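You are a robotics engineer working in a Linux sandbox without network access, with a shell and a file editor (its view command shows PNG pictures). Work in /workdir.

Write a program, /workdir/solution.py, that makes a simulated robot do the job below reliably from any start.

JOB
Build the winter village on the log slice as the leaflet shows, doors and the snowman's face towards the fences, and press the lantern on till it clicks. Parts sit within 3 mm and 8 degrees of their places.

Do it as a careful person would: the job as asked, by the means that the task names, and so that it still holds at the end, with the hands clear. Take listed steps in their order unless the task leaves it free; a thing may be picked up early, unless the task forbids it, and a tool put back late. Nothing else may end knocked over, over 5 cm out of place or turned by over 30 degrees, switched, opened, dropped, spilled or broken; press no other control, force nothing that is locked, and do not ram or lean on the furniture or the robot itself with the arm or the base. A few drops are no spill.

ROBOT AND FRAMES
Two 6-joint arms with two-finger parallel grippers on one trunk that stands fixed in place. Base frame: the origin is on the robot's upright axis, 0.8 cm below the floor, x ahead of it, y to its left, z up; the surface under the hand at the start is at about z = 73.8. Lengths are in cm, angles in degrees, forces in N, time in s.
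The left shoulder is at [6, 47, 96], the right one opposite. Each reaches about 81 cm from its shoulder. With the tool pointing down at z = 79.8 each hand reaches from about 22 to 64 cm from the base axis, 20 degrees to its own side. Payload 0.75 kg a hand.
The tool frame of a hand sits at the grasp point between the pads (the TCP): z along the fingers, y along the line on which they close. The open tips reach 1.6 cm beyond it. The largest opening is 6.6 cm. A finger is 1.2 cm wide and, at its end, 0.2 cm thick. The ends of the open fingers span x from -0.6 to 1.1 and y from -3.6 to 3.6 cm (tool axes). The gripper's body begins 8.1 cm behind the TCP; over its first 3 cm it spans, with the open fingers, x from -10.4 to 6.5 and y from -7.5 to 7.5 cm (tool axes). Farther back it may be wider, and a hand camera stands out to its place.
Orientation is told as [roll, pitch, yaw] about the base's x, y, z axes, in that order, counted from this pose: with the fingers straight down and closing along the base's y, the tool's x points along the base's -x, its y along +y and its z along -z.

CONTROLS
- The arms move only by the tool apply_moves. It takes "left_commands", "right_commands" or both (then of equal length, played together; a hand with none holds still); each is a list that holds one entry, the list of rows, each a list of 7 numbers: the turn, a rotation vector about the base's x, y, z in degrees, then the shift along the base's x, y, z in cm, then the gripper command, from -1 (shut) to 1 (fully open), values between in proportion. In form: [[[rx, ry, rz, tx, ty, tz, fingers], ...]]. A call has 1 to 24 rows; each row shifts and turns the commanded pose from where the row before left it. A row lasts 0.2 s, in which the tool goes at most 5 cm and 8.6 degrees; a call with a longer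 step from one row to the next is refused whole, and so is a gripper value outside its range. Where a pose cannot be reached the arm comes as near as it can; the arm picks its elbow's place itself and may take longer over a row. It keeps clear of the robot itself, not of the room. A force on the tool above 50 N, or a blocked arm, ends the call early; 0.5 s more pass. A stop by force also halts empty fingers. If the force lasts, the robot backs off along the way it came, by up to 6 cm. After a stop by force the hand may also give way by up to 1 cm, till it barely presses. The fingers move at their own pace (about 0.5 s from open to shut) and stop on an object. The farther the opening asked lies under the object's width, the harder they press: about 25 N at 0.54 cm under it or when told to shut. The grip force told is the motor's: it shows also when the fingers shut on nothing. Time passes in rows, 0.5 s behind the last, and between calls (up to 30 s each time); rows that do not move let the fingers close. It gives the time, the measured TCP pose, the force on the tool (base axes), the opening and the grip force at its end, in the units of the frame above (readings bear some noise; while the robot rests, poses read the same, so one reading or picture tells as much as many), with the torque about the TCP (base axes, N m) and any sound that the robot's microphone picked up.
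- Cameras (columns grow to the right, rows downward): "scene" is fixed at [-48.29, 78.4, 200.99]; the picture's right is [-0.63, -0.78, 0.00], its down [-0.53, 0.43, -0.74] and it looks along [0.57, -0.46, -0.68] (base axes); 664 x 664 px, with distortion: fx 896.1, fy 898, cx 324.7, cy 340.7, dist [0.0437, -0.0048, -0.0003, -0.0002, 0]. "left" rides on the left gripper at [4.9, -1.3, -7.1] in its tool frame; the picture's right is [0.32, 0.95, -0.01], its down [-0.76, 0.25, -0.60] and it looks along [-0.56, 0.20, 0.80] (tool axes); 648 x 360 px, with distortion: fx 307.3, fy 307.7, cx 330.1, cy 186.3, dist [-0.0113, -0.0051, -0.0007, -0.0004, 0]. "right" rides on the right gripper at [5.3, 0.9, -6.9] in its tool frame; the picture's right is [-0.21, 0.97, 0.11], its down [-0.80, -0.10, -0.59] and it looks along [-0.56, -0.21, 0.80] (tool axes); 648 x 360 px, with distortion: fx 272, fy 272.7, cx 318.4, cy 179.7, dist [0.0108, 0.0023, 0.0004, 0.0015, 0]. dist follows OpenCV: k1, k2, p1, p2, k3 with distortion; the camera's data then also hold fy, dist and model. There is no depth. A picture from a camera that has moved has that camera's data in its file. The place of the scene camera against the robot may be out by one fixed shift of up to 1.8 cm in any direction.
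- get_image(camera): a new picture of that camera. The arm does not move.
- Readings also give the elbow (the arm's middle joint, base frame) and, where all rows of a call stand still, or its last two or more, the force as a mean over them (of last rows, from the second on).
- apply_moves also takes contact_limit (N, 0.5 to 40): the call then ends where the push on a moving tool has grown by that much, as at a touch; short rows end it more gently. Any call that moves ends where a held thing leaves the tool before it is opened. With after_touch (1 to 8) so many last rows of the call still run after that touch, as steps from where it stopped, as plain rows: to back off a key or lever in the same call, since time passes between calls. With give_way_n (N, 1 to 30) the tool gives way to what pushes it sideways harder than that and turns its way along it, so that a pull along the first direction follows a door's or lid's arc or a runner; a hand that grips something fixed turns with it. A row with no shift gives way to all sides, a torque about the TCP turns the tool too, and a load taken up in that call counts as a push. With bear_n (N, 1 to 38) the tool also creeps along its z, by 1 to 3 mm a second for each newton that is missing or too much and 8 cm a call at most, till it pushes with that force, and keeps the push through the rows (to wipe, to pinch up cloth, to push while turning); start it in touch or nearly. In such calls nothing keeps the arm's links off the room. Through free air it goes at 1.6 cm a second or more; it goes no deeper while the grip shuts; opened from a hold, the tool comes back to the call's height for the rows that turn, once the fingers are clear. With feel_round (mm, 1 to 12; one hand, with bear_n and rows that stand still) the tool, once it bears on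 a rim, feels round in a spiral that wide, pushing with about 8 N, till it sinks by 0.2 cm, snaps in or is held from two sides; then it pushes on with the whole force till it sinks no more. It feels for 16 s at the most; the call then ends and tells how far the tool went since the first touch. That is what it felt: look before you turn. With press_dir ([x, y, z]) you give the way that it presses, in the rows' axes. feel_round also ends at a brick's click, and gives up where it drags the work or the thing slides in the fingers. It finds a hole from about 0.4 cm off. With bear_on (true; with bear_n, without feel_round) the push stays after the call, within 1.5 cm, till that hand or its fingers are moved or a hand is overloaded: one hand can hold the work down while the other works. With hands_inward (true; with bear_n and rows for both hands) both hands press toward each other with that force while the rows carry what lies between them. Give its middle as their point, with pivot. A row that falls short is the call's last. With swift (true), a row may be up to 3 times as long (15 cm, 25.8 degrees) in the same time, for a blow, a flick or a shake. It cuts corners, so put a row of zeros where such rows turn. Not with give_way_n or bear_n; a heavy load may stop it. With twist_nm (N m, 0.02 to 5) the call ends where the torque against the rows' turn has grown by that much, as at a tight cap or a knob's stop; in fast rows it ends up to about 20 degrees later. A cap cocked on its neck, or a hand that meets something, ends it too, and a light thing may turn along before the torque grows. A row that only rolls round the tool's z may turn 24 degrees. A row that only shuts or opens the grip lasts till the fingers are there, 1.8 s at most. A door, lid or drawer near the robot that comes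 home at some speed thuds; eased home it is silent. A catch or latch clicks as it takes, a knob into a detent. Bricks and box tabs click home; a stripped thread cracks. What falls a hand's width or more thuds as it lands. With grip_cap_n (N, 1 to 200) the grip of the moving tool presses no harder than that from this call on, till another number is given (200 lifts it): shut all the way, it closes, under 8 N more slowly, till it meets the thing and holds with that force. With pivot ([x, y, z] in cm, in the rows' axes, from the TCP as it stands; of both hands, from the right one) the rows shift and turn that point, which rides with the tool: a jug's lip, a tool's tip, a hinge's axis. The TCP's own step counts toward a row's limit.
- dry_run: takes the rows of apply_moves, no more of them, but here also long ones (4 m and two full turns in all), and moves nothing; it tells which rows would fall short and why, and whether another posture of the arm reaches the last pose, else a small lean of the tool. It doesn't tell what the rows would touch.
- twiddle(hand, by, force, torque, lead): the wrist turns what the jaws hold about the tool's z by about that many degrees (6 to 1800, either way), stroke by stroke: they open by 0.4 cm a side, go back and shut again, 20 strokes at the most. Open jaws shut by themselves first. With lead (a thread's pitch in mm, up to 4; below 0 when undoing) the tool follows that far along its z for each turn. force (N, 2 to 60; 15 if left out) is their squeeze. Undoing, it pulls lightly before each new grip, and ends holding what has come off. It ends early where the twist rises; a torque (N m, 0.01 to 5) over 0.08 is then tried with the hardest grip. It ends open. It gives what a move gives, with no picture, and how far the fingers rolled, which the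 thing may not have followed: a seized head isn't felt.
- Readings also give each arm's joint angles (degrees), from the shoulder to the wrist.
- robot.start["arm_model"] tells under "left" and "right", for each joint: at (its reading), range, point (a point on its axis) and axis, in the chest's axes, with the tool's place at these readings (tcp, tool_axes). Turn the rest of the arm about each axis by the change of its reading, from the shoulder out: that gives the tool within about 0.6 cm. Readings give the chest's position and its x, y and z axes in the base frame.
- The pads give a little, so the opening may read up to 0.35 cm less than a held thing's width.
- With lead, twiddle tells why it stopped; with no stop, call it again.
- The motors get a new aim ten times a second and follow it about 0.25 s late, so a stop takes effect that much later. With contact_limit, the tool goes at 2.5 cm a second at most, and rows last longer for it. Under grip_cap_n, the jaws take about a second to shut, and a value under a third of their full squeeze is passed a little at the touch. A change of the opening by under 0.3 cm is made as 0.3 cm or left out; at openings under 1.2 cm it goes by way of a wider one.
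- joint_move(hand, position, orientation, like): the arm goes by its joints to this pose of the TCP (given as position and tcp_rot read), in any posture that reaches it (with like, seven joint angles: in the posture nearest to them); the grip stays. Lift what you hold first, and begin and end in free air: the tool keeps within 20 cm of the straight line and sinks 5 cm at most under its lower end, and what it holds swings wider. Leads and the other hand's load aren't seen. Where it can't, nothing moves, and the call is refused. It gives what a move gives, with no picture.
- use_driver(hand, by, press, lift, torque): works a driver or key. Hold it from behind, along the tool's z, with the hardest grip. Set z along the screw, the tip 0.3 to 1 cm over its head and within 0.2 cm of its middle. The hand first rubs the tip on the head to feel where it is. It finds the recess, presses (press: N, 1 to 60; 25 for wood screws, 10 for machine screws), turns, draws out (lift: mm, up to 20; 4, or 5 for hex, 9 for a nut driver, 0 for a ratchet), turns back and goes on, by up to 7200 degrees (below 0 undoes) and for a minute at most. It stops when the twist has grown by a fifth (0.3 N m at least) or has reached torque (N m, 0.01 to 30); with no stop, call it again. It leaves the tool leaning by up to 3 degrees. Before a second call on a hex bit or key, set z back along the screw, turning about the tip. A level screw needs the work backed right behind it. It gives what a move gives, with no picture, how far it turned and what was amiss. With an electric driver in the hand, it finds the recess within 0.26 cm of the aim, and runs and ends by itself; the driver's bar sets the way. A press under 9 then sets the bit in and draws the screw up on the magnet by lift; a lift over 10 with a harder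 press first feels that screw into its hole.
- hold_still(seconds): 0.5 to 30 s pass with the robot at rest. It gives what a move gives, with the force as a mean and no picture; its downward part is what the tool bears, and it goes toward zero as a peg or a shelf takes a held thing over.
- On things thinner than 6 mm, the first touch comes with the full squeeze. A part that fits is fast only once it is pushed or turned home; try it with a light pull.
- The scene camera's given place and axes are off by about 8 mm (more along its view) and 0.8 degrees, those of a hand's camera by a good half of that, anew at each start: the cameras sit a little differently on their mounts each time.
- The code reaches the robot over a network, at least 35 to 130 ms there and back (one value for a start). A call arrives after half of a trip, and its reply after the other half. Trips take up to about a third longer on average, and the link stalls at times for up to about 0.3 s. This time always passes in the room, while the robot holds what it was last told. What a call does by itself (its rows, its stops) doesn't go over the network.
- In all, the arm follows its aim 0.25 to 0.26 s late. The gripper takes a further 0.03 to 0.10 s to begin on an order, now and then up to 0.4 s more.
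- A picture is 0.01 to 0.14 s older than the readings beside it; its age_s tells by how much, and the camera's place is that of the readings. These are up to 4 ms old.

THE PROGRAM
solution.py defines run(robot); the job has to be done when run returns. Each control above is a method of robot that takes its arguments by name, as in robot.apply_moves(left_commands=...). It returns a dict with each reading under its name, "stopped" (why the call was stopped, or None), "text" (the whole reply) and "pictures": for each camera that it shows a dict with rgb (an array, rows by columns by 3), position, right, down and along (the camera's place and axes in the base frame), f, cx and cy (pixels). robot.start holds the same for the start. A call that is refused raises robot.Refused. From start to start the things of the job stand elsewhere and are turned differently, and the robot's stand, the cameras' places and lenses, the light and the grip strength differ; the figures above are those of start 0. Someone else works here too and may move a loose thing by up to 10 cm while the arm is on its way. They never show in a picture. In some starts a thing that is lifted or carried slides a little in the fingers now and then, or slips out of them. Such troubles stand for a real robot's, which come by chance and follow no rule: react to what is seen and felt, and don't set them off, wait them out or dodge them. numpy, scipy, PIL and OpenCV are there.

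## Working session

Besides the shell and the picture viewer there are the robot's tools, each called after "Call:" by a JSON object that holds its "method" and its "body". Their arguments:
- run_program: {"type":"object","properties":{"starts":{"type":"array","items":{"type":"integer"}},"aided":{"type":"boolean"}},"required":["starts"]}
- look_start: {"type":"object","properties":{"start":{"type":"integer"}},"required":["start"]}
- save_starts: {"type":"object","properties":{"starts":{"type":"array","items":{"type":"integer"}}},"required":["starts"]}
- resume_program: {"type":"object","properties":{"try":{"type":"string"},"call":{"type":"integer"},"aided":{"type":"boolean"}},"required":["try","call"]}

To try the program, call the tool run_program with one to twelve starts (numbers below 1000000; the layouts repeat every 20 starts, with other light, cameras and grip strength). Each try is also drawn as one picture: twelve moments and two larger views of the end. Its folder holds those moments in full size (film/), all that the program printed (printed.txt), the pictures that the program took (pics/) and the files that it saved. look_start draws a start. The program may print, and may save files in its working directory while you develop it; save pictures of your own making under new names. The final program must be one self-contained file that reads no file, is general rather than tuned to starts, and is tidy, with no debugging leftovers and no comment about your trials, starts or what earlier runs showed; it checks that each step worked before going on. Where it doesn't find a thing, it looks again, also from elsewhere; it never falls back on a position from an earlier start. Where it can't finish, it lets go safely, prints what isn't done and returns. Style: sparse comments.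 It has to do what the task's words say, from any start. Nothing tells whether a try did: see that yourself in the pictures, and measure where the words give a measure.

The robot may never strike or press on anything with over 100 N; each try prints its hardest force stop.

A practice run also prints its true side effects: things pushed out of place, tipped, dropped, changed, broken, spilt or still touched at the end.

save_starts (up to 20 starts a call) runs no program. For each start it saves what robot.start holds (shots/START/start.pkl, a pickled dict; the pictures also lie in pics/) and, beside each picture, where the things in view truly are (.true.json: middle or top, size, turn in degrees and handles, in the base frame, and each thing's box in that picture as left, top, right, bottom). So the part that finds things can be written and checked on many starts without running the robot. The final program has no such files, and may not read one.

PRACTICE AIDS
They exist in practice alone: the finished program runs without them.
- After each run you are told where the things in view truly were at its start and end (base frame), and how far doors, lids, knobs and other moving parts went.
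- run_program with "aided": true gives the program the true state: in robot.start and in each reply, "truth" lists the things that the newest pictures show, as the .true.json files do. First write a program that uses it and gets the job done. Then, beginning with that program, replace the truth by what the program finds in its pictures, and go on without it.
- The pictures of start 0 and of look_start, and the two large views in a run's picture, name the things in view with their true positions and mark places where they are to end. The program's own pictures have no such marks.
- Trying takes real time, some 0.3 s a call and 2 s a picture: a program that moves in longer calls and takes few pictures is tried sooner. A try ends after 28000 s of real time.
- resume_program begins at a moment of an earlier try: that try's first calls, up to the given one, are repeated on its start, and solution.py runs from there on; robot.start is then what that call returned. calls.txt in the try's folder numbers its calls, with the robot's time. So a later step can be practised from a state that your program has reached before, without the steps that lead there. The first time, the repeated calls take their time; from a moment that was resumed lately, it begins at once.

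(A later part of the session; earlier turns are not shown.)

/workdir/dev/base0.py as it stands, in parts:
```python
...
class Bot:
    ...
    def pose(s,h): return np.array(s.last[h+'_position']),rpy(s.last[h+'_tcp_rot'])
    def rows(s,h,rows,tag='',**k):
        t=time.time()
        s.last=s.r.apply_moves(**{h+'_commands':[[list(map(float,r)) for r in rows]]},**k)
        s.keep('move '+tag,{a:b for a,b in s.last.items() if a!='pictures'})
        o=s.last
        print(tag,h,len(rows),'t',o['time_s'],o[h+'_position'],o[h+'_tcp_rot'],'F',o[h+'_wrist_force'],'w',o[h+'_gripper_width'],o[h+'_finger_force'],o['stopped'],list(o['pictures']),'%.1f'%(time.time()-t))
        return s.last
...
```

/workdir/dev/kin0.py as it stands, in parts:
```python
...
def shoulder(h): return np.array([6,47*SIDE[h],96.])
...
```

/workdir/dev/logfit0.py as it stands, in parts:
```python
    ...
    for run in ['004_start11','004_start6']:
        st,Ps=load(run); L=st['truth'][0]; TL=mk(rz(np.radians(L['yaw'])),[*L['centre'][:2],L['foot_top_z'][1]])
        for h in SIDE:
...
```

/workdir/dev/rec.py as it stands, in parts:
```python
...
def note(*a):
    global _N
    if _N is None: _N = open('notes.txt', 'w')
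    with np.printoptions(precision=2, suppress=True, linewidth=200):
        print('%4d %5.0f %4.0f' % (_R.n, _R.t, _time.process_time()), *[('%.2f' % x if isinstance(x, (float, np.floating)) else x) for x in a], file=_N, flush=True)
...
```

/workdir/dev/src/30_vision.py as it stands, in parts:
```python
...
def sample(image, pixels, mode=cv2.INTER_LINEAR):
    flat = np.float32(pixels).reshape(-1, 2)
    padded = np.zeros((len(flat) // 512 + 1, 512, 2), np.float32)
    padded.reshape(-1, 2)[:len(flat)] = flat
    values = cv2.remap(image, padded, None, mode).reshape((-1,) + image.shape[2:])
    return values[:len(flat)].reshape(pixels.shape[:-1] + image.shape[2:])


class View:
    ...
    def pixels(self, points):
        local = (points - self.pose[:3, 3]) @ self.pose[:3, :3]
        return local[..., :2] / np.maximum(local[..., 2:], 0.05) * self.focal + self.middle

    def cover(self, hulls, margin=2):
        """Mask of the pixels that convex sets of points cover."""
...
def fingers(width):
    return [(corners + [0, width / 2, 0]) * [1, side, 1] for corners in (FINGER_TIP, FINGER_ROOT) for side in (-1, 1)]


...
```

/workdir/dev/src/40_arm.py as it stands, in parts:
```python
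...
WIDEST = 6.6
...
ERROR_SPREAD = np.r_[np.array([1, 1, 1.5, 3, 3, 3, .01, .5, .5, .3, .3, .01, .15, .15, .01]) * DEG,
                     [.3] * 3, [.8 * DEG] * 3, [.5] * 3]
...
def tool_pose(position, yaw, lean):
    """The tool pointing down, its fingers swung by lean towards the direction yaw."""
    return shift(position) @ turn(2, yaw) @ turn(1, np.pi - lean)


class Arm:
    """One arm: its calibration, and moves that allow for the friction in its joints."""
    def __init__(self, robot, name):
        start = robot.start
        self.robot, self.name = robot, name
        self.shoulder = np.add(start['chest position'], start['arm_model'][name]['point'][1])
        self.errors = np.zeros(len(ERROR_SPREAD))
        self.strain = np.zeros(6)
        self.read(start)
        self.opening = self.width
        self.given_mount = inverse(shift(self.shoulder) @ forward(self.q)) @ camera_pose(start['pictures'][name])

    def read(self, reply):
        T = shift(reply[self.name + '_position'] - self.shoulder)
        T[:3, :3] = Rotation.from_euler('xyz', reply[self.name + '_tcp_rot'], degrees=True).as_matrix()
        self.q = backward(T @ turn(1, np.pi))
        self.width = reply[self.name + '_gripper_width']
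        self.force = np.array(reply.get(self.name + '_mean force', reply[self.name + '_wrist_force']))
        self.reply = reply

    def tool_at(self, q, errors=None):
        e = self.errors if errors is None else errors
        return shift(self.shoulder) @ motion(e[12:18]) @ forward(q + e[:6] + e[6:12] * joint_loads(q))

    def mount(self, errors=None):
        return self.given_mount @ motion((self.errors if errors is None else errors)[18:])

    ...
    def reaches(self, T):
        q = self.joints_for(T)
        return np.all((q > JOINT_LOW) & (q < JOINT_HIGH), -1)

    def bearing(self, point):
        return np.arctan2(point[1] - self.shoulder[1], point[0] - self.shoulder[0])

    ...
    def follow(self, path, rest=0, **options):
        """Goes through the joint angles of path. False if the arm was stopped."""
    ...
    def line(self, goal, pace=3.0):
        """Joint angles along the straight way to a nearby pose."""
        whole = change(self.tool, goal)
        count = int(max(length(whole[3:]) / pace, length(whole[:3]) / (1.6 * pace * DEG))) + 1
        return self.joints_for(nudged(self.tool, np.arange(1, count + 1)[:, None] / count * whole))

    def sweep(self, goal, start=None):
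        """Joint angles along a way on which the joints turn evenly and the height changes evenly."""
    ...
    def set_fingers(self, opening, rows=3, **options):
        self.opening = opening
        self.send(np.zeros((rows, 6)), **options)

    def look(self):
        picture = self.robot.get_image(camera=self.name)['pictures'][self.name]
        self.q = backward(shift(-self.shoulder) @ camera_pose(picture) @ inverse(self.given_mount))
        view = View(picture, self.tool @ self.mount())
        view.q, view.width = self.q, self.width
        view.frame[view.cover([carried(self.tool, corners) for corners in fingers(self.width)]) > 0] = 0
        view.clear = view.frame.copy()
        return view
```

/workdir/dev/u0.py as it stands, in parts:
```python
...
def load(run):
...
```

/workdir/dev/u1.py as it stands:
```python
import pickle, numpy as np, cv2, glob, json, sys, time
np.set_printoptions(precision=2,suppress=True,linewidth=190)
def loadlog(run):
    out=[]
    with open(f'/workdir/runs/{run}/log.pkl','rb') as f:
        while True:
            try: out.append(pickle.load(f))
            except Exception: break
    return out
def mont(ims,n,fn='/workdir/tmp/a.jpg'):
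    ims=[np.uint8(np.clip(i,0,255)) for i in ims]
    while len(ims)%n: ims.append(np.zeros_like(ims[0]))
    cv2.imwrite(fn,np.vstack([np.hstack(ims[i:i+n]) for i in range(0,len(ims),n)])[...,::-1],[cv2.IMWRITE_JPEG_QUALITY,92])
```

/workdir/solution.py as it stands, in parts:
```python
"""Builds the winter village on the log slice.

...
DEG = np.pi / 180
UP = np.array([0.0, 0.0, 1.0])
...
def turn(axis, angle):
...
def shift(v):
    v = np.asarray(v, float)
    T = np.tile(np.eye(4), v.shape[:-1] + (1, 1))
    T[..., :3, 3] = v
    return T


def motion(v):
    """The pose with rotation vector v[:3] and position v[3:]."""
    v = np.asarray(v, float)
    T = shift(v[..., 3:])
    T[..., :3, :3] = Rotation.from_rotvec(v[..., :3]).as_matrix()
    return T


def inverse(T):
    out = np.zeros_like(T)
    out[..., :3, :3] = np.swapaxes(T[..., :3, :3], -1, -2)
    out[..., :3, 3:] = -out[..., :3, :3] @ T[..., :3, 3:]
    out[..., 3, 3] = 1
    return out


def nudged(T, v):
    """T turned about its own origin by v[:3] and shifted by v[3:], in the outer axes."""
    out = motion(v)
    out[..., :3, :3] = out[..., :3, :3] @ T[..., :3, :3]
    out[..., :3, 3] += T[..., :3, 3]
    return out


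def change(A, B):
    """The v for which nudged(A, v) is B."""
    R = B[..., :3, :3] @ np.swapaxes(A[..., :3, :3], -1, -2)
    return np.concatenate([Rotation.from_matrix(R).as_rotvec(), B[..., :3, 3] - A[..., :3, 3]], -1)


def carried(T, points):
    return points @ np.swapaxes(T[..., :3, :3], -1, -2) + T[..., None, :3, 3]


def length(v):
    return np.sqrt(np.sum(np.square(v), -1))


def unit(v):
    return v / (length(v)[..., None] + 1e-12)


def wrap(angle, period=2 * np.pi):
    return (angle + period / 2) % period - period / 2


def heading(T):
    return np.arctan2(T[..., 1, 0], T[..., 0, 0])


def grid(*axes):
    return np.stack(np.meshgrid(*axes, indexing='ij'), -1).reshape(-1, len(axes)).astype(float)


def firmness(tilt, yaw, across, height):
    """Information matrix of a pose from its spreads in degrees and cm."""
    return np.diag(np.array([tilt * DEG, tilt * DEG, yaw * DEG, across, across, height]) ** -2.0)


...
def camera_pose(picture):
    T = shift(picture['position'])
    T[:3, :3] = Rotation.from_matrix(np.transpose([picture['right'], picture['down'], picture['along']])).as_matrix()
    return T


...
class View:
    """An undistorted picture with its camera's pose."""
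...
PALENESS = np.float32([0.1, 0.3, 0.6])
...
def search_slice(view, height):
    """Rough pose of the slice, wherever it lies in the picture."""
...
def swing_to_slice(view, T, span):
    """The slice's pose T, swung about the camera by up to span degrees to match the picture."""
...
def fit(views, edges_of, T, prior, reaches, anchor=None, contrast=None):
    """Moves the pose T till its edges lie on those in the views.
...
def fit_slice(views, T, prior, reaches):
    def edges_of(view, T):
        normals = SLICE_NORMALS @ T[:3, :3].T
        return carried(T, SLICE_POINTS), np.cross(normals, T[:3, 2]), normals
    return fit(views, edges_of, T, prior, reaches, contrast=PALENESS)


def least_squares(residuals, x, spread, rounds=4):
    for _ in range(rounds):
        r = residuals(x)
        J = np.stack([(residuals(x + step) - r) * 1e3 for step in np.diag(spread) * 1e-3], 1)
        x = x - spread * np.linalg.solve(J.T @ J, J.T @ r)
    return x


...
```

```bash
cd /workdir && cat > dev/exp2.py <<'EOF'

def viewpoint(arm, target, distance, yaw, slant, lowest):
    sight = unit(arm.mount()[:3, :3] @ [0, -0.3, 1])
    options = grid(distance + np.arange(-4, 13, 2), yaw + np.arange(-60, 61, 15) * DEG, np.arange(-30, 56, 5) * DEG)
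    poses = tool_pose(np.zeros(3), options[:, 1], options[:, 2])
    poses[:, :3, 3] = target - carried(poses, arm.mount()[None, :3, 3])[:, 0] - options[:, :1] * (poses[:, :3, :3] @ sight)
    cost = length((options - [distance, yaw, slant]) / [4, 25 * DEG, 10 * DEG])
    cost[~arm.reaches(poses) | (poses[:, 2, 3] < lowest) | (poses[:, 0, 3] < 22)] = np.inf
    return poses[np.argmin(cost)] if np.isfinite(cost.min()) else None

def park(arm):
    T = tool_pose(arm.shoulder + [24, 3 * np.sign(arm.shoulder[1]), 8], 0, 0)
    arm.follow(arm.sweep(T))

def solve(arms, sights, guess):
    n = len(ERROR_SPREAD)
    spread = np.r_[ERROR_SPREAD, ERROR_SPREAD, 1e-4, 1e-4, .1, 3, 3, 3]
    def residuals(x):
        out = [x / spread]; S = nudged(guess, x[-6:])
        for i, arm in enumerate(arms):
            mine = [s for s in sights if s[0] is arm]
            if mine:
                e = x[i * n:i * n + n]; q, rel, W = (np.array([s[k] for s in mine]) for k in (1, 2, 3))
                out.append((W @ change(S, arm.tool_at(q, e) @ arm.mount(e) @ rel)[..., None]).ravel())
        return np.concatenate(out)
    x = least_squares(residuals, np.r_[arms[0].errors, arms[1].errors, np.zeros(6)], spread, 3)
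    arms[0].errors, arms[1].errors = x[:n], x[n:2 * n]
    return nudged(guess, x[-6:]), residuals(x)[len(x):]

ERROR_SPREAD[18:] = [.15 * DEG] * 3 + [.03] * 3
def fit_mount(arm):
    views = []
    for opening in (4, WIDEST):
        arm.set_fingers(opening, 2); views.append(arm.look()); views[-1].pose = arm.given_mount
    fits = [fit(views, finger_edges, shift(-d * arm.given_mount[:3, 2]), firmness(1, 1, .8, .8), [30, 20, 10, 6, 4, 2, 2], np.eye(4), PALENESS) for d in (-1, 0, 1, 1.8)]
    T, _, met = max(fits, key=lambda f: f[2])
    arm.fitted_mount = inverse(T) @ arm.given_mount; note('mount', met, change(np.eye(4), T))

def calibrate(robot, arms, wishes):
    for arm in arms: park(arm)
    scene = View(robot.start['pictures']['scene'])
    S, _, met = fit_slice([scene], search_slice(scene, 76.8), firmness(1, 10, 3, .5), [5, 3, 2, 2])
    guess = S = shift(S[:3, 3]) @ turn(2, heading(S)); sights = []
    for arm in arms:
        for k, (d, yaw, slant) in enumerate(wishes):
            T = viewpoint(arm, S[:3, 3], d, arm.bearing(S[:3, 3]) + yaw * DEG * np.sign(arm.shoulder[1]), slant * DEG, S[2, 3] + (15 if k < 2 else 12))
            if T is None: continue
            arm.follow(arm.sweep(T), rest=2)
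            if k == 0: fit_mount(arm)
            view = arm.look(); met = 0
            if k: M, info, met = fit_slice([view], swing_to_slice(view, S, 4), firmness(5, 5, 3, 3), [10, 6, 4, 2, 2])
            if met < .55: M, info, met = fit_slice([view], swing_to_slice(view, search_slice(view, S[2, 3]), 2.4), firmness(5, 10, 3, 3), [14, 10, 6, 4, 2, 2])
            note(arm.name, k, met, change(S, M) / ([DEG] * 3 + [1] * 3))
            if met > .55:
                W = np.linalg.cholesky(np.linalg.inv(np.linalg.inv(info) + np.linalg.inv(firmness(.08, .08, .04, .04)))).T
                sights.append((arm, view.q, inverse(view.pose) @ M, W)); S, r = solve(arms, sights, guess)
        note(arm.errors[:15] / DEG, arm.errors[15:18], arm.errors[18:21] / DEG, arm.errors[21:], r.std(), S[:3, 3], heading(S) / DEG)
        park(arm)
    return S

GRIP = {'white church': (3.6, 2.5), 'white tower': (2.8, 6.3), 'red cottage': (3.2, 2), 'blue church roof': (5.6, .8), 'brown cottage roof': (4.8, .8), 'blue spire': (2.9, .3),
        'tall green fir': (3.1, 3.5), 'small teal spruce': (2.5, 3), 'snowman body': (3.5, 1.8), 'snowman head': (2.5, .9), 'top hat': (1.6, .8), 'lamp post': (1, 3.5), 'short picket fence': (1.2, 2.3), 'yellow lantern': (1.6, .6)}
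def run(robot):
    arms = [Arm(robot, n) for n in ('left', 'right')]
    truth = {}
    def gather():
        for t in robot.last.get('truth', []): truth.setdefault(t['name'], t)
    look0 = Arm.look
    def look(self):
        v = look0(self); gather(); return v
    Arm.look = look
    S = calibrate(robot, arms, [(30, 0, 0), (28, 45, -10), (24, 100, 0), (26, 140, -10), (24, 40, 30), (24, 0, 35), (24, -45, 20), (26, -100, -5), (22, -20, -15)])
    lg = truth['log slice']; G = S @ inverse(shift([*lg['centre'][:2], lg['foot_top_z'][1]]) @ turn(2, lg['yaw'] * DEG))
    shots = open('shots.pkl', 'wb')
    def snap(arm, name, tag, P, holder=None):
        v = arm.look(); _pickle.dump(dict(name=name, tag=tag, rgb=v.rgb, frame=v.frame, focal=v.focal, middle=v.middle, pose=v.pose, P=P, tool=(holder or arm).tool, width=(holder or arm).width, S=S), shots); shots.flush()
    for arm, other in (arms, arms[::-1]):
        side = np.sign(arm.shoulder[1])
        Q = np.array([33, 8 * side, S[2, 3] + 22])
        V = tool_pose(np.zeros(3), other.bearing(Q), 62 * DEG); sight = V[:3, :3] @ unit(other.mount()[:3, :3] @ [0, -0.25, 1])
        V[:3, 3] = Q - V[:3, :3] @ other.mount()[:3, 3] - 16 * sight
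        other.follow(other.sweep(V), rest=2)
        for name, (wide, z) in GRIP.items():
            t = truth.get(name)
            if t is None or (t['centre'][1] - lg['centre'][1]) * side < 0: continue
            P = G @ shift([*t['centre'][:2], t['foot_top_z'][0]]) @ turn(2, t['yaw'] * DEG); c = P[:3, 3] + t['size'][2] / 2 * UP
            note(name, t)
            for yaw, slant in ((-130, 15), (-45, 25), (130, 15), (45, 25)):
                T = viewpoint(arm, c, 16, arm.bearing(c) + yaw * DEG, slant * DEG, S[2, 3] + 10.5)
                if T is not None: arm.follow(arm.sweep(T), rest=2); snap(arm, name, 'mat', P)
            yaws = heading(P) + (np.array([90, 270]) if 'roof' in name else np.array([0, 180]) if name in ('white church', 'red cottage', 'short picket fence') else np.arange(0, 360, 90) if 'tower' in name else np.array([90, 270]) if 'head' in name else np.arange(0, 360, 30)) * DEG
            yaw = min(yaws, key=lambda y: abs(wrap(y - arm.bearing(c)))); b = arm.bearing(c)
            Ts = [shift(P[:3, 3] + z * UP) @ turn(2, b) @ turn(1, -l * DEG) @ turn(2, -b) @ tool_pose(np.zeros(3), yaw, 0) @ shift([-.43, 0, -1.6]) for l in (0,)]
            Ts += [tool_pose(P[:3, 3] + z * UP, yaw, l * DEG) @ shift([-.43, 0, -1.6]) for l in range(5, 45, 5)]
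            T = next((T for T in Ts if arm.reaches(T) and arm.reaches(shift(13 * UP) @ T)), None)
            if T is None: note('unreachable'); continue
            arm.opening = min(WIDEST, wide + 2)
            arm.follow(arm.sweep(shift(13 * UP) @ T)); arm.follow(arm.line(shift(4 * UP) @ T), rest=1); snap(arm, name, 'above', P)
            arm.follow(arm.line(shift(1 * UP) @ T)); arm.follow(arm.line(T), rest=1); snap(arm, name, 'open', P); note('miss', change(T, arm.tool) / ([DEG] * 3 + [1] * 3))
            arm.set_fingers(0, 4); note('width', arm.width, arm.reply[arm.name + '_finger_force']); H = inverse(arm.tool) @ P; T = arm.tool
            snap(arm, name, 'shut', P)
            arm.follow(arm.line(shift(13 * UP) @ T)); snap(arm, name, 'held', arm.tool @ H)
            for lean in (10, 65):
                W = tool_pose(np.zeros(3), other.bearing(Q) + np.pi + side * 20 * DEG, lean * DEG); W[:3, 3] = Q - carried(W @ H, np.array([[0, 0, 1.]]))[0]
                if arm.reaches(W): arm.follow(arm.sweep(W), rest=2); snap(other, name, 'under', arm.tool @ H, arm)
            snap(arm, name, 'held', arm.tool @ H)
            arm.follow(arm.sweep(shift(13 * UP) @ T)); arm.follow(arm.line(shift(1.5 * UP) @ T)); arm.follow(arm.line(T))
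            arm.set_fingers(min(WIDEST, wide + 2)); arm.follow(arm.line(shift(13 * UP) @ T)); arm.opening = WIDEST
        park(arm); park(other)
EOF
python3 - <<'EOF'
s=open('/workdir/dev/src/40_arm.py').read()
s=s.replace("camera_pose(start['pictures'][name])\n","camera_pose(start['pictures'][name])\n        self.fitted_mount = self.given_mount\n").replace("return self.given_mount @ motion(","return self.fitted_mount @ motion(")
open('/workdir/dev/src/40_arm.py','w').write(s)
EOF
cat dev/src/[1-4]*.py dev/exp2.py dev/rec.py > solution.py && python3 -c "import solution"
```

```text
(no output)
```

Call:
{"method": "run_program", "body": {"starts": [11,6], "aided": true}}

```text
start 11: the program ran to its end; ended at 674 s after 433 calls; force stops 0; side effects: none; picture: runs/007_start11/film.png
truly, at the start (base frame, cm): log slice middle [39.8, 10.3, 75.1], turned -95.0 degrees; white church middle [46.8, 34.2, 76.4], turned -166.0 degrees; white tower middle [46.0, 45.4, 78.5], turned 24.0 degrees; red cottage middle [51.5, -9.3, 76.1], turned -75.0 degrees; blue church roof middle [36.5, 37.5, 75.4], turned -31.0 degrees; brown cottage roof middle [44.2, -9.8, 75.4], turned 101.0 degrees; blue spire middle [34.8, 47.3, 76.4], turned -103.0 degrees; tall green fir middle [26.1, 45.7, 78.2], turned 1.0 degrees; tall green fir middle [52.8, -20.1, 78.2], turned 28.0 degrees; small teal spruce middle [22.8, 40.7, 77.2], turned 26.0 degrees; small teal spruce middle [45.7, -19.4, 77.2], turned -31.0 degrees; snowman body middle [39.6, -23.7, 76.2], turned 157.0 degrees; snowman head middle [36.3, -14.3, 75.4], turned -123.0 degrees; top hat middle [31.5, -24.6, 74.8], turned -139.0 degrees; lamp post middle [29.3, 35.5, 76.4], turned -176.0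 degrees; short picket fence middle [23.5, 31.9, 76.0], turned 99.0 degrees
truly, at the end (base frame, cm): log slice middle [39.8, 10.3, 75.1], turned -95.0 degrees; white church middle [46.9, 33.9, 76.4], turned -169.0 degrees; white tower middle [46.0, 45.0, 78.5], turned 22.0 degrees; red cottage middle [51.1, -9.6, 76.1], turned -74.0 degrees; blue church roof middle [36.8, 37.2, 75.4], turned -34.0 degrees; brown cottage roof middle [44.2, -10.3, 75.4], turned 103.0 degrees; blue spire middle [34.6, 47.2, 76.4], turned -102.0 degrees; tall green fir middle [26.1, 45.8, 78.2], turned 1.0 degrees; tall green fir middle [52.8, -20.1, 78.2], turned 28.0 degrees; small teal spruce middle [22.9, 40.9, 77.2], turned 26.0 degrees; small teal spruce middle [45.7, -19.4, 77.2], turned -31.0 degrees; snowman body middle [38.7, -18.6, 76.2], turned 160.0 degrees; snowman head middle [35.9, -14.7, 75.4], turned -124.0 degrees; top hat middle [39.1, -22.0, 74.8], turned 163.0 degrees; lamp post middle [29.4, 35.6, 76.4], turned -175.0 degrees; short picket fence middle [23.8, 32.0, 76.0], turned 97.0 degrees

start 6: the program ran to its end; ended at 696 s after 434 calls; force stops 0; side effects: none; picture: runs/007_start6/film.png
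truly, at the start (base frame, cm): log slice middle [45.5, -2.6, 76.2], turned -80.0 degrees; white church middle [60.0, 21.6, 77.5], turned 14.0 degrees; white tower middle [46.1, -33.2, 79.6], turned 174.0 degrees; red cottage middle [56.0, -22.3, 77.2], turned 97.0 degrees; blue church roof middle [50.7, 23.8, 76.5], turned 29.0 degrees; brown cottage roof middle [46.0, -26.1, 76.5], turned 142.0 degrees; blue spire middle [58.6, 32.7, 77.5], turned 0.0 degrees; tall green fir middle [44.5, 30.4, 79.4], turned 110.0 degrees; tall green fir middle [55.6, -37.1, 79.4], turned 26.0 degrees; small teal spruce middle [50.9, 34.8, 78.4], turned 174.0 degrees; small teal spruce middle [38.5, 32.3, 78.4], turned -61.0 degrees; snowman body middle [38.8, -33.2, 77.3], turned -139.0 degrees; snowman head middle [39.1, -25.8, 76.5], turned 84.0 degrees; top hat middle [29.7, -32.4, 75.9], turned 24.0 degrees; lamp post middle [43.4, 24.5, 77.5], turned 158.0 degrees; short picket fence middle [37.7, 21.2, 77.1], turned 77.0 degrees
truly, at the end (base frame, cm): log slice middle [45.5, -2.6, 76.2], turned -80.0 degrees; white church middle [60.2, 21.9, 77.5], turned 14.0 degrees; white tower middle [46.0, -33.6, 79.6], turned 177.0 degrees; red cottage middle [56.0, -22.4, 77.2], turned 97.0 degrees; blue church roof middle [50.2, 23.6, 76.5], turned 31.0 degrees; brown cottage roof middle [46.2, -26.0, 76.5], turned 143.0 degrees; blue spire middle [62.2, 31.5, 77.5], turned -1.0 degrees; tall green fir middle [44.6, 30.4, 79.4], turned 109.0 degrees; tall green fir middle [55.6, -37.1, 79.4], turned 26.0 degrees; small teal spruce middle [38.5, 32.3, 78.4], turned -61.0 degrees; snowman body middle [38.9, -33.5, 77.3], turned -138.0 degrees; snowman head middle [39.2,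 -26.0, 76.5], turned 83.0 degrees; top hat middle [29.7, -32.6, 75.9], turned 9.0 degrees; lamp post middle [41.0, 25.0, 75.6], turned -98.0 degrees; short picket fence middle [36.9, 21.3, 77.1], turned 77.0 degrees; short picket fence middle [33.5, -23.7, 77.1], turned -129.0 degrees
```

```bash
cd /workdir && for s in 11 6; do grep -v "centre\|left [0-9]\|right [0-9]\|miss" runs/007_start$s/notes.txt | cut -c1-230 | grep -v width; grep "centre\|width" runs/007_start$s/notes.txt | sed 's/{.*//' | cut -c17- | tr '\n' ' '; echo; done; grep lantern runs/007_start11/notes.txt; cat >> dev/u1.py <<'EOF'
def loadall(fn):
    out=[]
    with open(fn,'rb') as f:
        while True:
            try: out.append(pickle.load(f))
            except Exception: break
    return out
def asview(d):
    v=View.__new__(View); v.__dict__.update(d); v.clear=v.frame.copy(); v.smooth=cv2.GaussianBlur(np.float32(v.rgb),(0,0),.7); return v
def crop(v,c,half,size=320,gamma=.8):
    p=v.pixels(c); h=half*v.focal[0]/((c-v.pose[:3,3])@v.pose[:3,2]); k=size/2/h
    A=np.array([[-k,0,size/2+k*p[0]],[0,-k,size/2+k*p[1]]])
    return cv2.warpAffine(np.uint8(255*(v.rgb/255.)**gamma),A,(size,size),flags=cv2.INTER_CUBIC),A
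for f in sorted(glob.glob('/workdir/dev/src/*.py')): exec(compile(open(f).read(),f,'exec'))
EOF
python3 -c "
exec(open('dev/u1.py').read())
V=[asview(d) for d in loadall('runs/007_start11/shots.pkl')]
U=[v for v in V if v.tag=='under']; print([v.name for v in U])
mont([crop(v,carried(v.P,np.array([[0,0,2.]]))[0],4.5,250)[0] for v in U],6)
"
```

```text
   7    12    1 mount 0.55 [-0.01 -0.01 -0.04 -0.17  0.42  0.8 ]
  24    36    2 [ 0.1   0.17  0.21 -3.39 -2.01 -0.12  0.   -0.16 -0.48 -0.32 -0.23  0.   -0.04 -0.13  0.  ] [-0.02  0.02 -0.01] [-1.08  0.05  0.02] [ 0.01 -0.04 -0.02] 0.70 [39.95  9.29 76.45] -96.41
  30    47    2 mount 0.29 [-0.    0.    0.03 -1.63 -0.05  1.26]
  47    74    3 [-0.72  0.1  -0.82  0.09  0.81  4.95  0.    0.39  0.29 -0.54  0.09  0.    0.15  0.3  -0.  ] [ 0.01 -0.17 -0.08] [-0.39 -0.22  0.15] [-0.07  0.35  0.34] 1.53 [40.06  9.58 76.54] -96.24
white church  width 3.50 31.00 white tower  width 2.70 30.70 blue church roof  width 5.47 31.00 blue spire  width 2.77 30.80 tall green fir  width 3.53 31.00 small teal spruce  width 2.70 30.50 lamp post  width 1.06 31.20 short picket fence  width 0.49 31.30 red cottage  width 3.08 31.10 brown cottage roof  width 4.67 31.50 snowman body  width 0.00 24.70 snowman head  width 2.32 31.10 top hat  width 0.00 24.30 
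   7    12    1 mount 0.30 [ 0.01  0.   -0.   -0.99  0.02  1.01]
  24    40    2 [ 0.05  0.15 -1.47  3.01  2.35  1.77  0.    0.64  0.17 -0.59 -0.14  0.    0.01  0.17  0.  ] [ 0.   -0.02 -0.  ] [-0.14  0.33 -0.13] [0.06 0.32 0.35] 2.32 [45.82 -1.49 78.35] -78.22
  30    50    2 mount 0.62 [ 0.    0.02  0.04 -0.88 -0.03  0.81]
  47    76    3 [ 0.95  0.09 -0.82 -1.55  0.4  -1.67  0.    0.2   0.17  0.16  0.29  0.    0.2   0.4   0.  ] [-0.    0.17  0.4 ] [ 0.83 -0.2  -0.32] [0.01 0.24 0.22] 1.97 [45.12 -2.27 77.86] -79.05
white church  width 3.49 27.80 blue church roof  width 5.50 28.20 blue spire  width 0.00 21.90 tall green fir  width 3.04 28.10 small teal spruce  width 0.00 21.50 lamp post  width 0.93 28.60 short picket fence  width 0.48 28.00 white tower  width 2.72 28.10 red cottage  width 3.14 27.70 brown cottage roof  width 4.77 27.80 snowman body  width 3.30 27.50 snowman head  width 2.30 28.30 top hat  width 1.47 28.20 
['white church', 'white church', 'white tower', 'white tower', 'blue church roof', 'blue church roof', 'blue spire', 'blue spire', 'tall green fir', 'tall green fir', 'small teal spruce', 'small teal spruce', 'lamp post', 'lamp post', 'short picket fence', 'short picket fence', 'red cottage', 'red cottage', 'brown cottage roof', 'brown cottage roof', 'snowman body', 'snowman body', 'snowman head', 'snowman head', 'top hat', 'top hat']
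```

View /workdir/tmp/a.jpg

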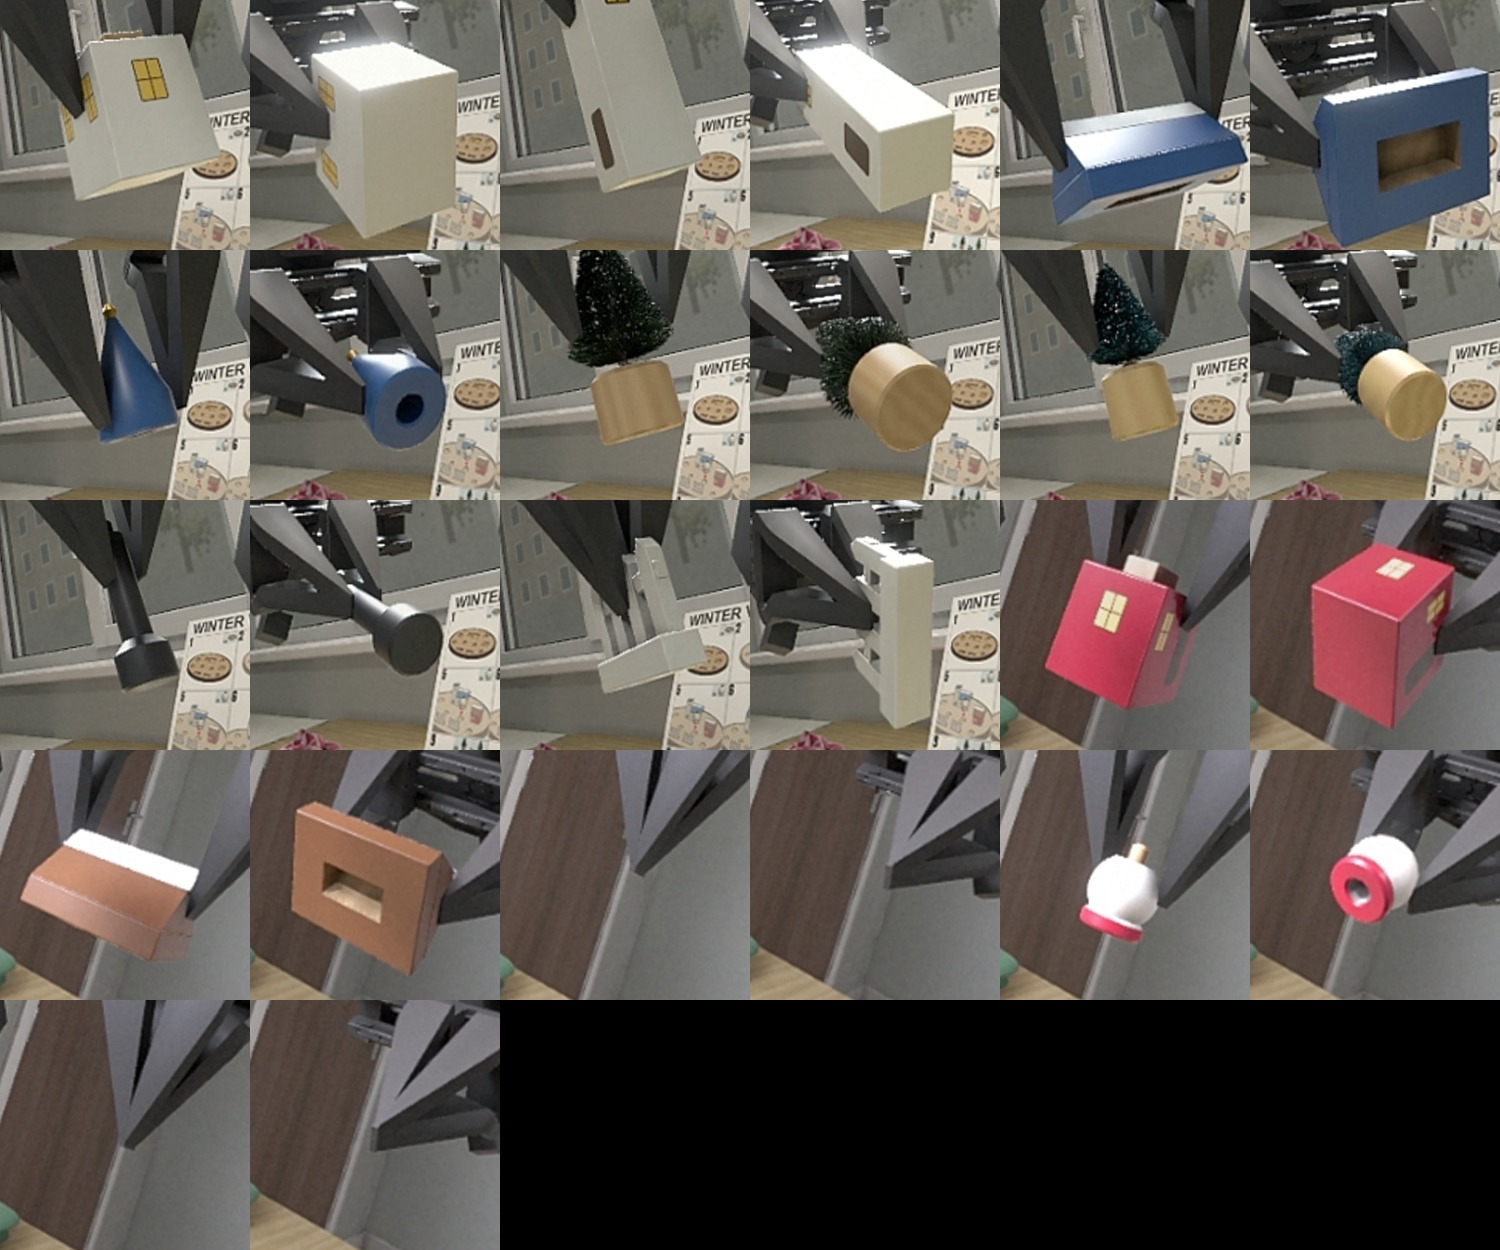

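```bash
cd /workdir && python3 - <<'EOF'
exec(open('dev/u1.py').read())
for run in ('007_start11','007_start6','006_start1','006_start11'):
    seen={}
    for n,k,o in loadlog(run):
        if isinstance(o,dict):
            for t in o.get('truth',[]):
                if t['name'] in('yellow lantern','green project board') or 'fence' in t['name']: seen.setdefault((t['name'],round(t['centre'][1]/9)),t)
    print(run,[(t['name'],t['centre'],t['size'],t['yaw']) for t in seen.values()])
for s in (11,6):
    L=pickle.load(open(f'runs/004_start{s}/log.pkl','rb'))
    print([t for tag,o in L for t in o.get('truth',[]) if 'lantern' in t['name']][:1])
import subprocess; print(subprocess.run('grep -l lantern shots/*/pics/*.true.json',shell=True,capture_output=True,text=True).stdout)
EOF
```

```text
007_start11 [('short picket fence', [23.5, 31.9, 76.0], [5.6, 1.4, 4.2], 99.0), ('short picket fence', [33.2, 8.8, 99.1], [5.6, 1.4, 4.2], 83.0)]
007_start6 [('short picket fence', [37.7, 21.2, 77.1], [5.6, 1.4, 4.2], 77.0), ('short picket fence', [33.5, -23.7, 77.1], [5.6, 1.4, 4.2], -129.0), ('short picket fence', [33.0, 7.9, 100.6], [5.6, 1.4, 4.2], 83.0)]
006_start1 [('short picket fence', [34.4, 22.8, 76.0], [5.6, 1.4, 4.2], -77.0)]
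006_start11 [('short picket fence', [23.5, 31.9, 76.0], [5.6, 1.4, 4.2], 99.0)]
[]
[]
```

```bash
cd /workdir && python3 - <<'EOF'
exec(open('dev/u1.py').read())
ims=[]
for run in ('007_start11','007_start6','006_start1'):
    L=loadlog(run); v=View([o['pictures']['left'] for n,k,o in L if n=='get_image' and k['camera']=='left'][1 if '007' in run else 0])
    S,_,met=fit_slice([v],swing_to_slice(v,search_slice(v,76.6),2.4),firmness(5,10,3,3),[14,10,6,4,2,2])
    g=grid(np.arange(-22,0,.1),np.arange(-20,20,.1))[:,::-1]
    ims.append(sample(v.rgb,v.pixels(carried(S,np.c_[g,np.full(len(g),-1.2)])).reshape(220,400,2)))
mont(ims,3)
EOF
```

```text
(no output)
```

View /workdir/tmp/a.jpg

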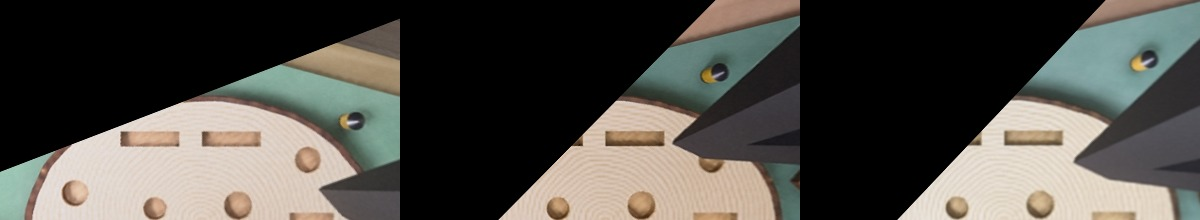

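```bash
cd /workdir && python3 - <<'EOF'
s=open('dev/src/40_arm.py').read()
s=s.replace("""        view.frame[view.cover([carried(self.tool, corners) for corners in fingers(self.width)]) > 0] = 0
        view.clear = view.frame.copy()
""","""        view.clear[view.cover([carried(self.tool, corners) for corners in fingers(self.width)]) > 0] = 0
""")
open('dev/src/40_arm.py','w').write(s)
s=open('dev/exp2.py').read()
s=s.replace("arm.set_fingers(opening, 2); views.append(arm.look()); views[-1].pose = arm.given_mount","arm.set_fingers(opening); views.append(arm.look()); views[-1].pose = arm.given_mount; views[-1].clear = views[-1].frame")
s=s.replace("frame=v.frame","frame=v.clear")
s=s.replace("    shots = open(","""    c = carried(inverse(G) @ S, np.array([[*{-95: (15.1, -9.9), -80: (11.4, -14.6)}.get(lg['yaw'], (14.4, -15.9)), -2.4]]))[0]
    truth['yellow lantern'] = dict(centre=c, foot_top_z=[c[2]], yaw=0, size=[2, 2, 2.4])
    shots = open(""")
s=s.replace("if t is None or (t['centre'][1] - lg['centre'][1]) * side < 0: continue","if t is None or (t['centre'][1] - lg['centre'][1]) * side < 0: continue")
s=s.replace("'tall green fir': (3.1, 3.5), 'small teal spruce': (2.5, 3)","'tall green fir': (3.8, 1.3), 'small teal spruce': (3, 1.3)")
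s=s.replace("for lean in (10, 65):","for lean in (-5, 65):")
open('dev/exp2.py','w').write(s)
EOF
rm -rf runs/007_*/pics runs/006_*/pics runs/005_*/pics; df -h . | tail -1; cat dev/src/[1-4]*.py dev/exp2.py dev/rec.py > solution.py && python3 -c "import solution"
```

```text
/dev/vda        252G  2.4G   79G   3% /
```

Call:
{"method": "run_program", "body": {"starts": [11,6], "aided": true}}

```text
start 11: the program ran to its end; ended at 711 s after 462 calls; force stops 1, the hardest at 50 N; side effects: none; picture: runs/008_start11/film.png
truly, at the start (base frame, cm): log slice middle [39.8, 10.3, 75.1], turned -95.0 degrees; white church middle [46.8, 34.2, 76.4], turned -166.0 degrees; white tower middle [46.0, 45.4, 78.5], turned 24.0 degrees; red cottage middle [51.5, -9.3, 76.1], turned -75.0 degrees; blue church roof middle [36.5, 37.5, 75.4], turned -31.0 degrees; brown cottage roof middle [44.2, -9.8, 75.4], turned 101.0 degrees; blue spire middle [34.8, 47.3, 76.4], turned -103.0 degrees; tall green fir middle [26.1, 45.7, 78.2], turned 1.0 degrees; tall green fir middle [52.8, -20.1, 78.2], turned 28.0 degrees; small teal spruce middle [22.8, 40.7, 77.2], turned 26.0 degrees; small teal spruce middle [45.7, -19.4, 77.2], turned -31.0 degrees; snowman body middle [39.6, -23.7, 76.2], turned 157.0 degrees; snowman head middle [36.3, -14.3, 75.4], turned -123.0 degrees; top hat middle [31.5, -24.6, 74.8], turned -139.0 degrees; lamp post middle [29.3, 35.5, 76.4], turned -176.0 degrees; short picket fence middle [23.5, 31.9, 76.0], turned 99.0 degrees
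truly, at the end (base frame, cm): log slice middle [39.8, 10.3, 75.1], turned -95.0 degrees; white church middle [43.2, 32.4, 76.4], turned 177.0 degrees; white tower middle [46.0, 45.3, 78.5], turned 24.0 degrees; red cottage middle [51.5, -9.4, 76.1], turned -75.0 degrees; blue church roof middle [36.8, 37.3, 75.4], turned -31.0 degrees; brown cottage roof middle [44.3, -9.9, 75.4], turned 101.0 degrees; blue spire middle [34.7, 47.3, 76.4], turned -103.0 degrees; tall green fir middle [26.1, 45.8, 78.2], turned 1.0 degrees; tall green fir middle [52.8, -20.1, 78.2], turned 28.0 degrees; small teal spruce middle [22.9, 40.9, 77.2], turned 26.0 degrees; small teal spruce middle [45.7, -19.4, 77.2], turned -31.0 degrees; snowman body middle [39.7, -23.8, 76.2], turned 158.0 degrees; snowman head middle [36.2, -14.5, 75.4], turned -123.0 degrees; top hat middle [31.5, -24.6, 74.8], turned -119.0 degrees; lamp post middle [29.4, 35.4, 76.4], turned -173.0 degrees; short picket fence middle [23.7, 31.9, 76.0], turned 99.0 degrees

start 6: the program ran to its end; ended at 744 s after 462 calls; force stops 0; side effects: none; picture: runs/008_start6/film.png
truly, at the start (base frame, cm): log slice middle [45.5, -2.6, 76.2], turned -80.0 degrees; white church middle [60.0, 21.6, 77.5], turned 14.0 degrees; white tower middle [46.1, -33.2, 79.6], turned 174.0 degrees; red cottage middle [56.0, -22.3, 77.2], turned 97.0 degrees; blue church roof middle [50.7, 23.8, 76.5], turned 29.0 degrees; brown cottage roof middle [46.0, -26.1, 76.5], turned 142.0 degrees; blue spire middle [58.6, 32.7, 77.5], turned 0.0 degrees; tall green fir middle [44.5, 30.4, 79.4], turned 110.0 degrees; tall green fir middle [55.6, -37.1, 79.4], turned 26.0 degrees; small teal spruce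 middle [50.9, 34.8, 78.4], turned 174.0 degrees; small teal spruce middle [38.5, 32.3, 78.4], turned -61.0 degrees; snowman body middle [38.8, -33.2, 77.3], turned -139.0 degrees; snowman head middle [39.1, -25.8, 76.5], turned 84.0 degrees; top hat middle [29.7, -32.4, 75.9], turned 24.0 degrees; lamp post middle [43.4, 24.5, 77.5], turned 158.0 degrees; short picket fence middle [37.7, 21.2, 77.1], turned 77.0 degrees
truly, at the end (base frame, cm): log slice middle [45.5, -2.6, 76.2], turned -80.0 degrees; white church middle [60.0, 21.3, 77.5], turned 15.0 degrees; white tower middle [46.0, -33.3, 79.6], turned 175.0 degrees; red cottage middle [56.1, -22.4, 77.2], turned 97.0 degrees; blue church roof middle [50.7, 23.8, 76.5], turned 29.0 degrees; brown cottage roof middle [45.9, -26.2, 76.5], turned 142.0 degrees; blue spire middle [58.7, 32.7, 77.5], turned 0.0 degrees; tall green fir middle [44.5, 30.4, 79.4], turned 110.0 degrees; tall green fir middle [55.6, -37.1, 79.4], turned 26.0 degrees; small teal spruce middle [50.9, 34.6, 78.4], turned 174.0 degrees; small teal spruce middle [38.5, 32.3, 78.4], turned -61.0 degrees; snowman body middle [33.2, -32.8, 77.3], turned -143.0 degrees; snowman head middle [39.1, -26.0, 76.5], turned 81.0 degrees; lamp post middle [40.8, 25.3, 75.6], turned -106.0 degrees; short picket fence middle [37.8, 21.3, 77.1], turned 77.0 degrees; short picket fence middle [33.5, -23.7, 77.1], turned -129.0 degrees
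```

```bash
cd /workdir && for s in 11 6; do grep -v "centre\|left [0-9]\|right [0-9]\|miss" runs/008_start$s/notes.txt | cut -c1-330 | grep -v width; grep "centre\|width" runs/008_start$s/notes.txt | sed 's/{.*//' | cut -c17- | tr '\n' ' '; echo; done; grep miss runs/008_start6/notes.txt | head -5; python3 -c "
exec(open('dev/u1.py').read())
ims=[]
for s in (11,6):
  V=[asview(d) for d in loadall(f'runs/008_start{s}/shots.pkl')]
  U=[v for v in V if v.tag=='under' and v.name in ('snowman body','top hat','yellow lantern','snowman head')]
  ims+=[crop(v,carried(v.P,np.array([[0,0,1.4]]))[0],3,300)[0] for v in U]
mont(ims,4)
"
```

```text
   7    12    1 mount 0.90 [-0.    0.01 -0.   -0.3   0.43  0.75]
  24    37    2 [ 0.08  0.03  0.31 -3.39 -2.12  1.76  0.    0.02 -0.31 -0.11 -0.03  0.   -0.03 -0.05  0.  ] [-0.01  0.02 -0.  ] [-0.03  0.04  0.05] [-0.01  0.04  0.04] 0.50 [39.82  9.34 76.15] -96.32
  30    48    2 mount 0.94 [-0.    0.   -0.   -0.9   0.31  0.55]
  47    75    3 [-0.62 -0.29  0.31  0.14  0.25  3.08  0.    0.    0.17  0.06  0.05  0.    0.08  0.18 -0.  ] [ 0.01 -0.18  0.02] [-0.02  0.07  0.02] [0.02 0.04 0.03] 0.42 [40.09  9.77 76.13] -95.91
 377   595    7   SAYS right hand out of reach, approached as far as the arm can: row 3 (row 3: the arm would meet the other arm; short by 0.5 cm and 7.0 degrees)
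 433   680    7   SAYS right hand out of reach, approached as far as the arm can: row 10 (row 10: the arm would meet the other arm; short by 1.8 cm and 7.0 degrees)
 435   681    7   SAYS right hand out of reach, approached as far as the arm can: row 3 (row 3: the arm would meet the other arm; short by 1.5 cm and 5.0 degrees)
 437   682    7   SAYS right hand out of reach, approached as far as the arm can: row 1 (row 1: the arm would meet the other arm; short by 1.1 cm and 2.0 degrees)
 440   687    7   SAYS stops so far: 1 | stopped in row 14 (right hand): the arm was blocked (hand on the other arm); the commanded pose is now the measured one
 442   689    7   SAYS right hand out of reach, approached as far as the arm can: row 4 (row 4: the arm would meet the other arm; short by 1.1 cm and 5.0 degrees) | stops so far: 1
 443   690    7   SAYS right hand out of reach, approached as far as the arm can: row 1 (row 1: the arm would meet the other arm; short by 2.1 cm and 4.0 degrees) | stops so far: 1
 445   690    7   SAYS right hand out of reach, approached as far as the arm can: row 1 (row 1: the arm would meet the other arm; short by 2.9 cm and 4.0 degrees) | stops so far: 1
 446   691    7   SAYS right hand out of reach, approached as far as the arm can: row 1 (row 1: the arm would meet the other arm; short by 2.8 cm and 4.0 degrees) | stops so far: 1
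 448   693    7   SAYS stops so far: 1
 450   694    8   SAYS stops so far: 1
 452   696    8   SAYS stops so far: 2, the hardest at 50 N | stopped in row 4 (right hand): the force on the tool passed its limit at 50 N (the readings are from after the stop) (hand on the other arm); the commanded pose is now the measured one
 455   697    8   SAYS stops so far: 2, the hardest at 50 N
 456   698    8   SAYS right hand out of reach, approached as far as the arm can: row 2 (row 2: the arm would meet the other arm; short by 0.3 cm and 0.0 degrees) | stops so far: 2, the hardest at 50 N
 457   699    8   SAYS right hand out of reach, approached as far as the arm can: row 1 (row 1: the arm would meet the other arm; short by 2.8 cm and 1.0 degrees) | stops so far: 2, the hardest at 50 N
 458   700    8   SAYS stops so far: 2, the hardest at 50 N
 459   701    8   SAYS stops so far: 2, the hardest at 50 N
 460   704    8   SAYS stops so far: 2, the hardest at 50 N
 461   709    8   SAYS stops so far: 2, the hardest at 50 N
 462   710    8   SAYS left hand out of reach, approached as far as the arm can: row 3 (row 3: joint 6 at its end (1 is at the shoulder); short by 0.8 cm and 4.0 degrees) | stops so far: 2, the hardest at 50 N
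white church  width 0.00 16.10 white tower  width 2.70 31.30 blue church roof  width 5.55 31.10 blue spire  width 2.81 30.80 tall green fir  width 3.27 31.40 small teal spruce  width 2.36 30.80 lamp post  width 1.06 31.20 short picket fence  width 0.49 31.40 red cottage  width 3.08 31.10 brown cottage roof  width 4.71 31.20 snowman body  width 3.31 31.00 snowman head  width 2.32 30.90 top hat  width 1.60 31.40 yellow lantern  width 0.00 24.10 
   7    13    1 mount 0.93 [ 0.01 -0.    0.   -0.34 -0.45  0.04]
  24    41    2 [-0.12  0.75 -0.64  2.98  1.33  2.55  0.   -0.18  0.02  0.06  0.07  0.    0.06  0.03 -0.  ] [ 0.   -0.02  0.01] [-0.07 -0.04 -0.05] [0.   0.04 0.04] 0.41 [46.04 -1.91 77.24] -79.14
  30    52    2 mount 0.92 [ 0.   -0.   -0.01 -0.52  0.09  0.56]
  47    78    3 [ 0.54 -0.08 -0.17 -1.49  0.1  -4.1   0.    0.02  0.    0.13 -0.04  0.    0.15  0.23  0.  ] [ 0.01  0.18 -0.07] [-0.05  0.09  0.02] [0.01 0.03 0.03] 0.37 [45.52 -2.51 77.31] -79.73
white church  width 3.49 28.20 blue church roof  width 5.54 27.70 blue spire  width 2.78 28.40 tall green fir  width 3.26 27.70 small teal spruce  width 2.37 27.70 lamp post  width 1.06 28.50 short picket fence  width 0.48 27.80 white tower  width 2.69 27.80 red cottage  width 3.10 28.40 brown cottage roof  width 4.74 28.40 snowman body  width 0.00 20.40 snowman head  width 2.30 27.90 top hat  width 1.50 28.30 yellow lantern  width 1.54 28.30 
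  63   105    4 miss [-0.08  0.09  0.17 -0.02 -0.11  0.  ]
  93   156    4 miss [-0.06  0.16  0.22 -0.04 -0.16 -0.1 ]
 122   199    4 miss [-0.02 -0.23  0.02  0.1  -0.   -0.05]
 151   244    4 miss [-0.01  0.05  0.09  0.05  0.09 -0.02]
 180   290    5 miss [-0.04 -0.04 -0.   -0.03 -0.02 -0.04]
```

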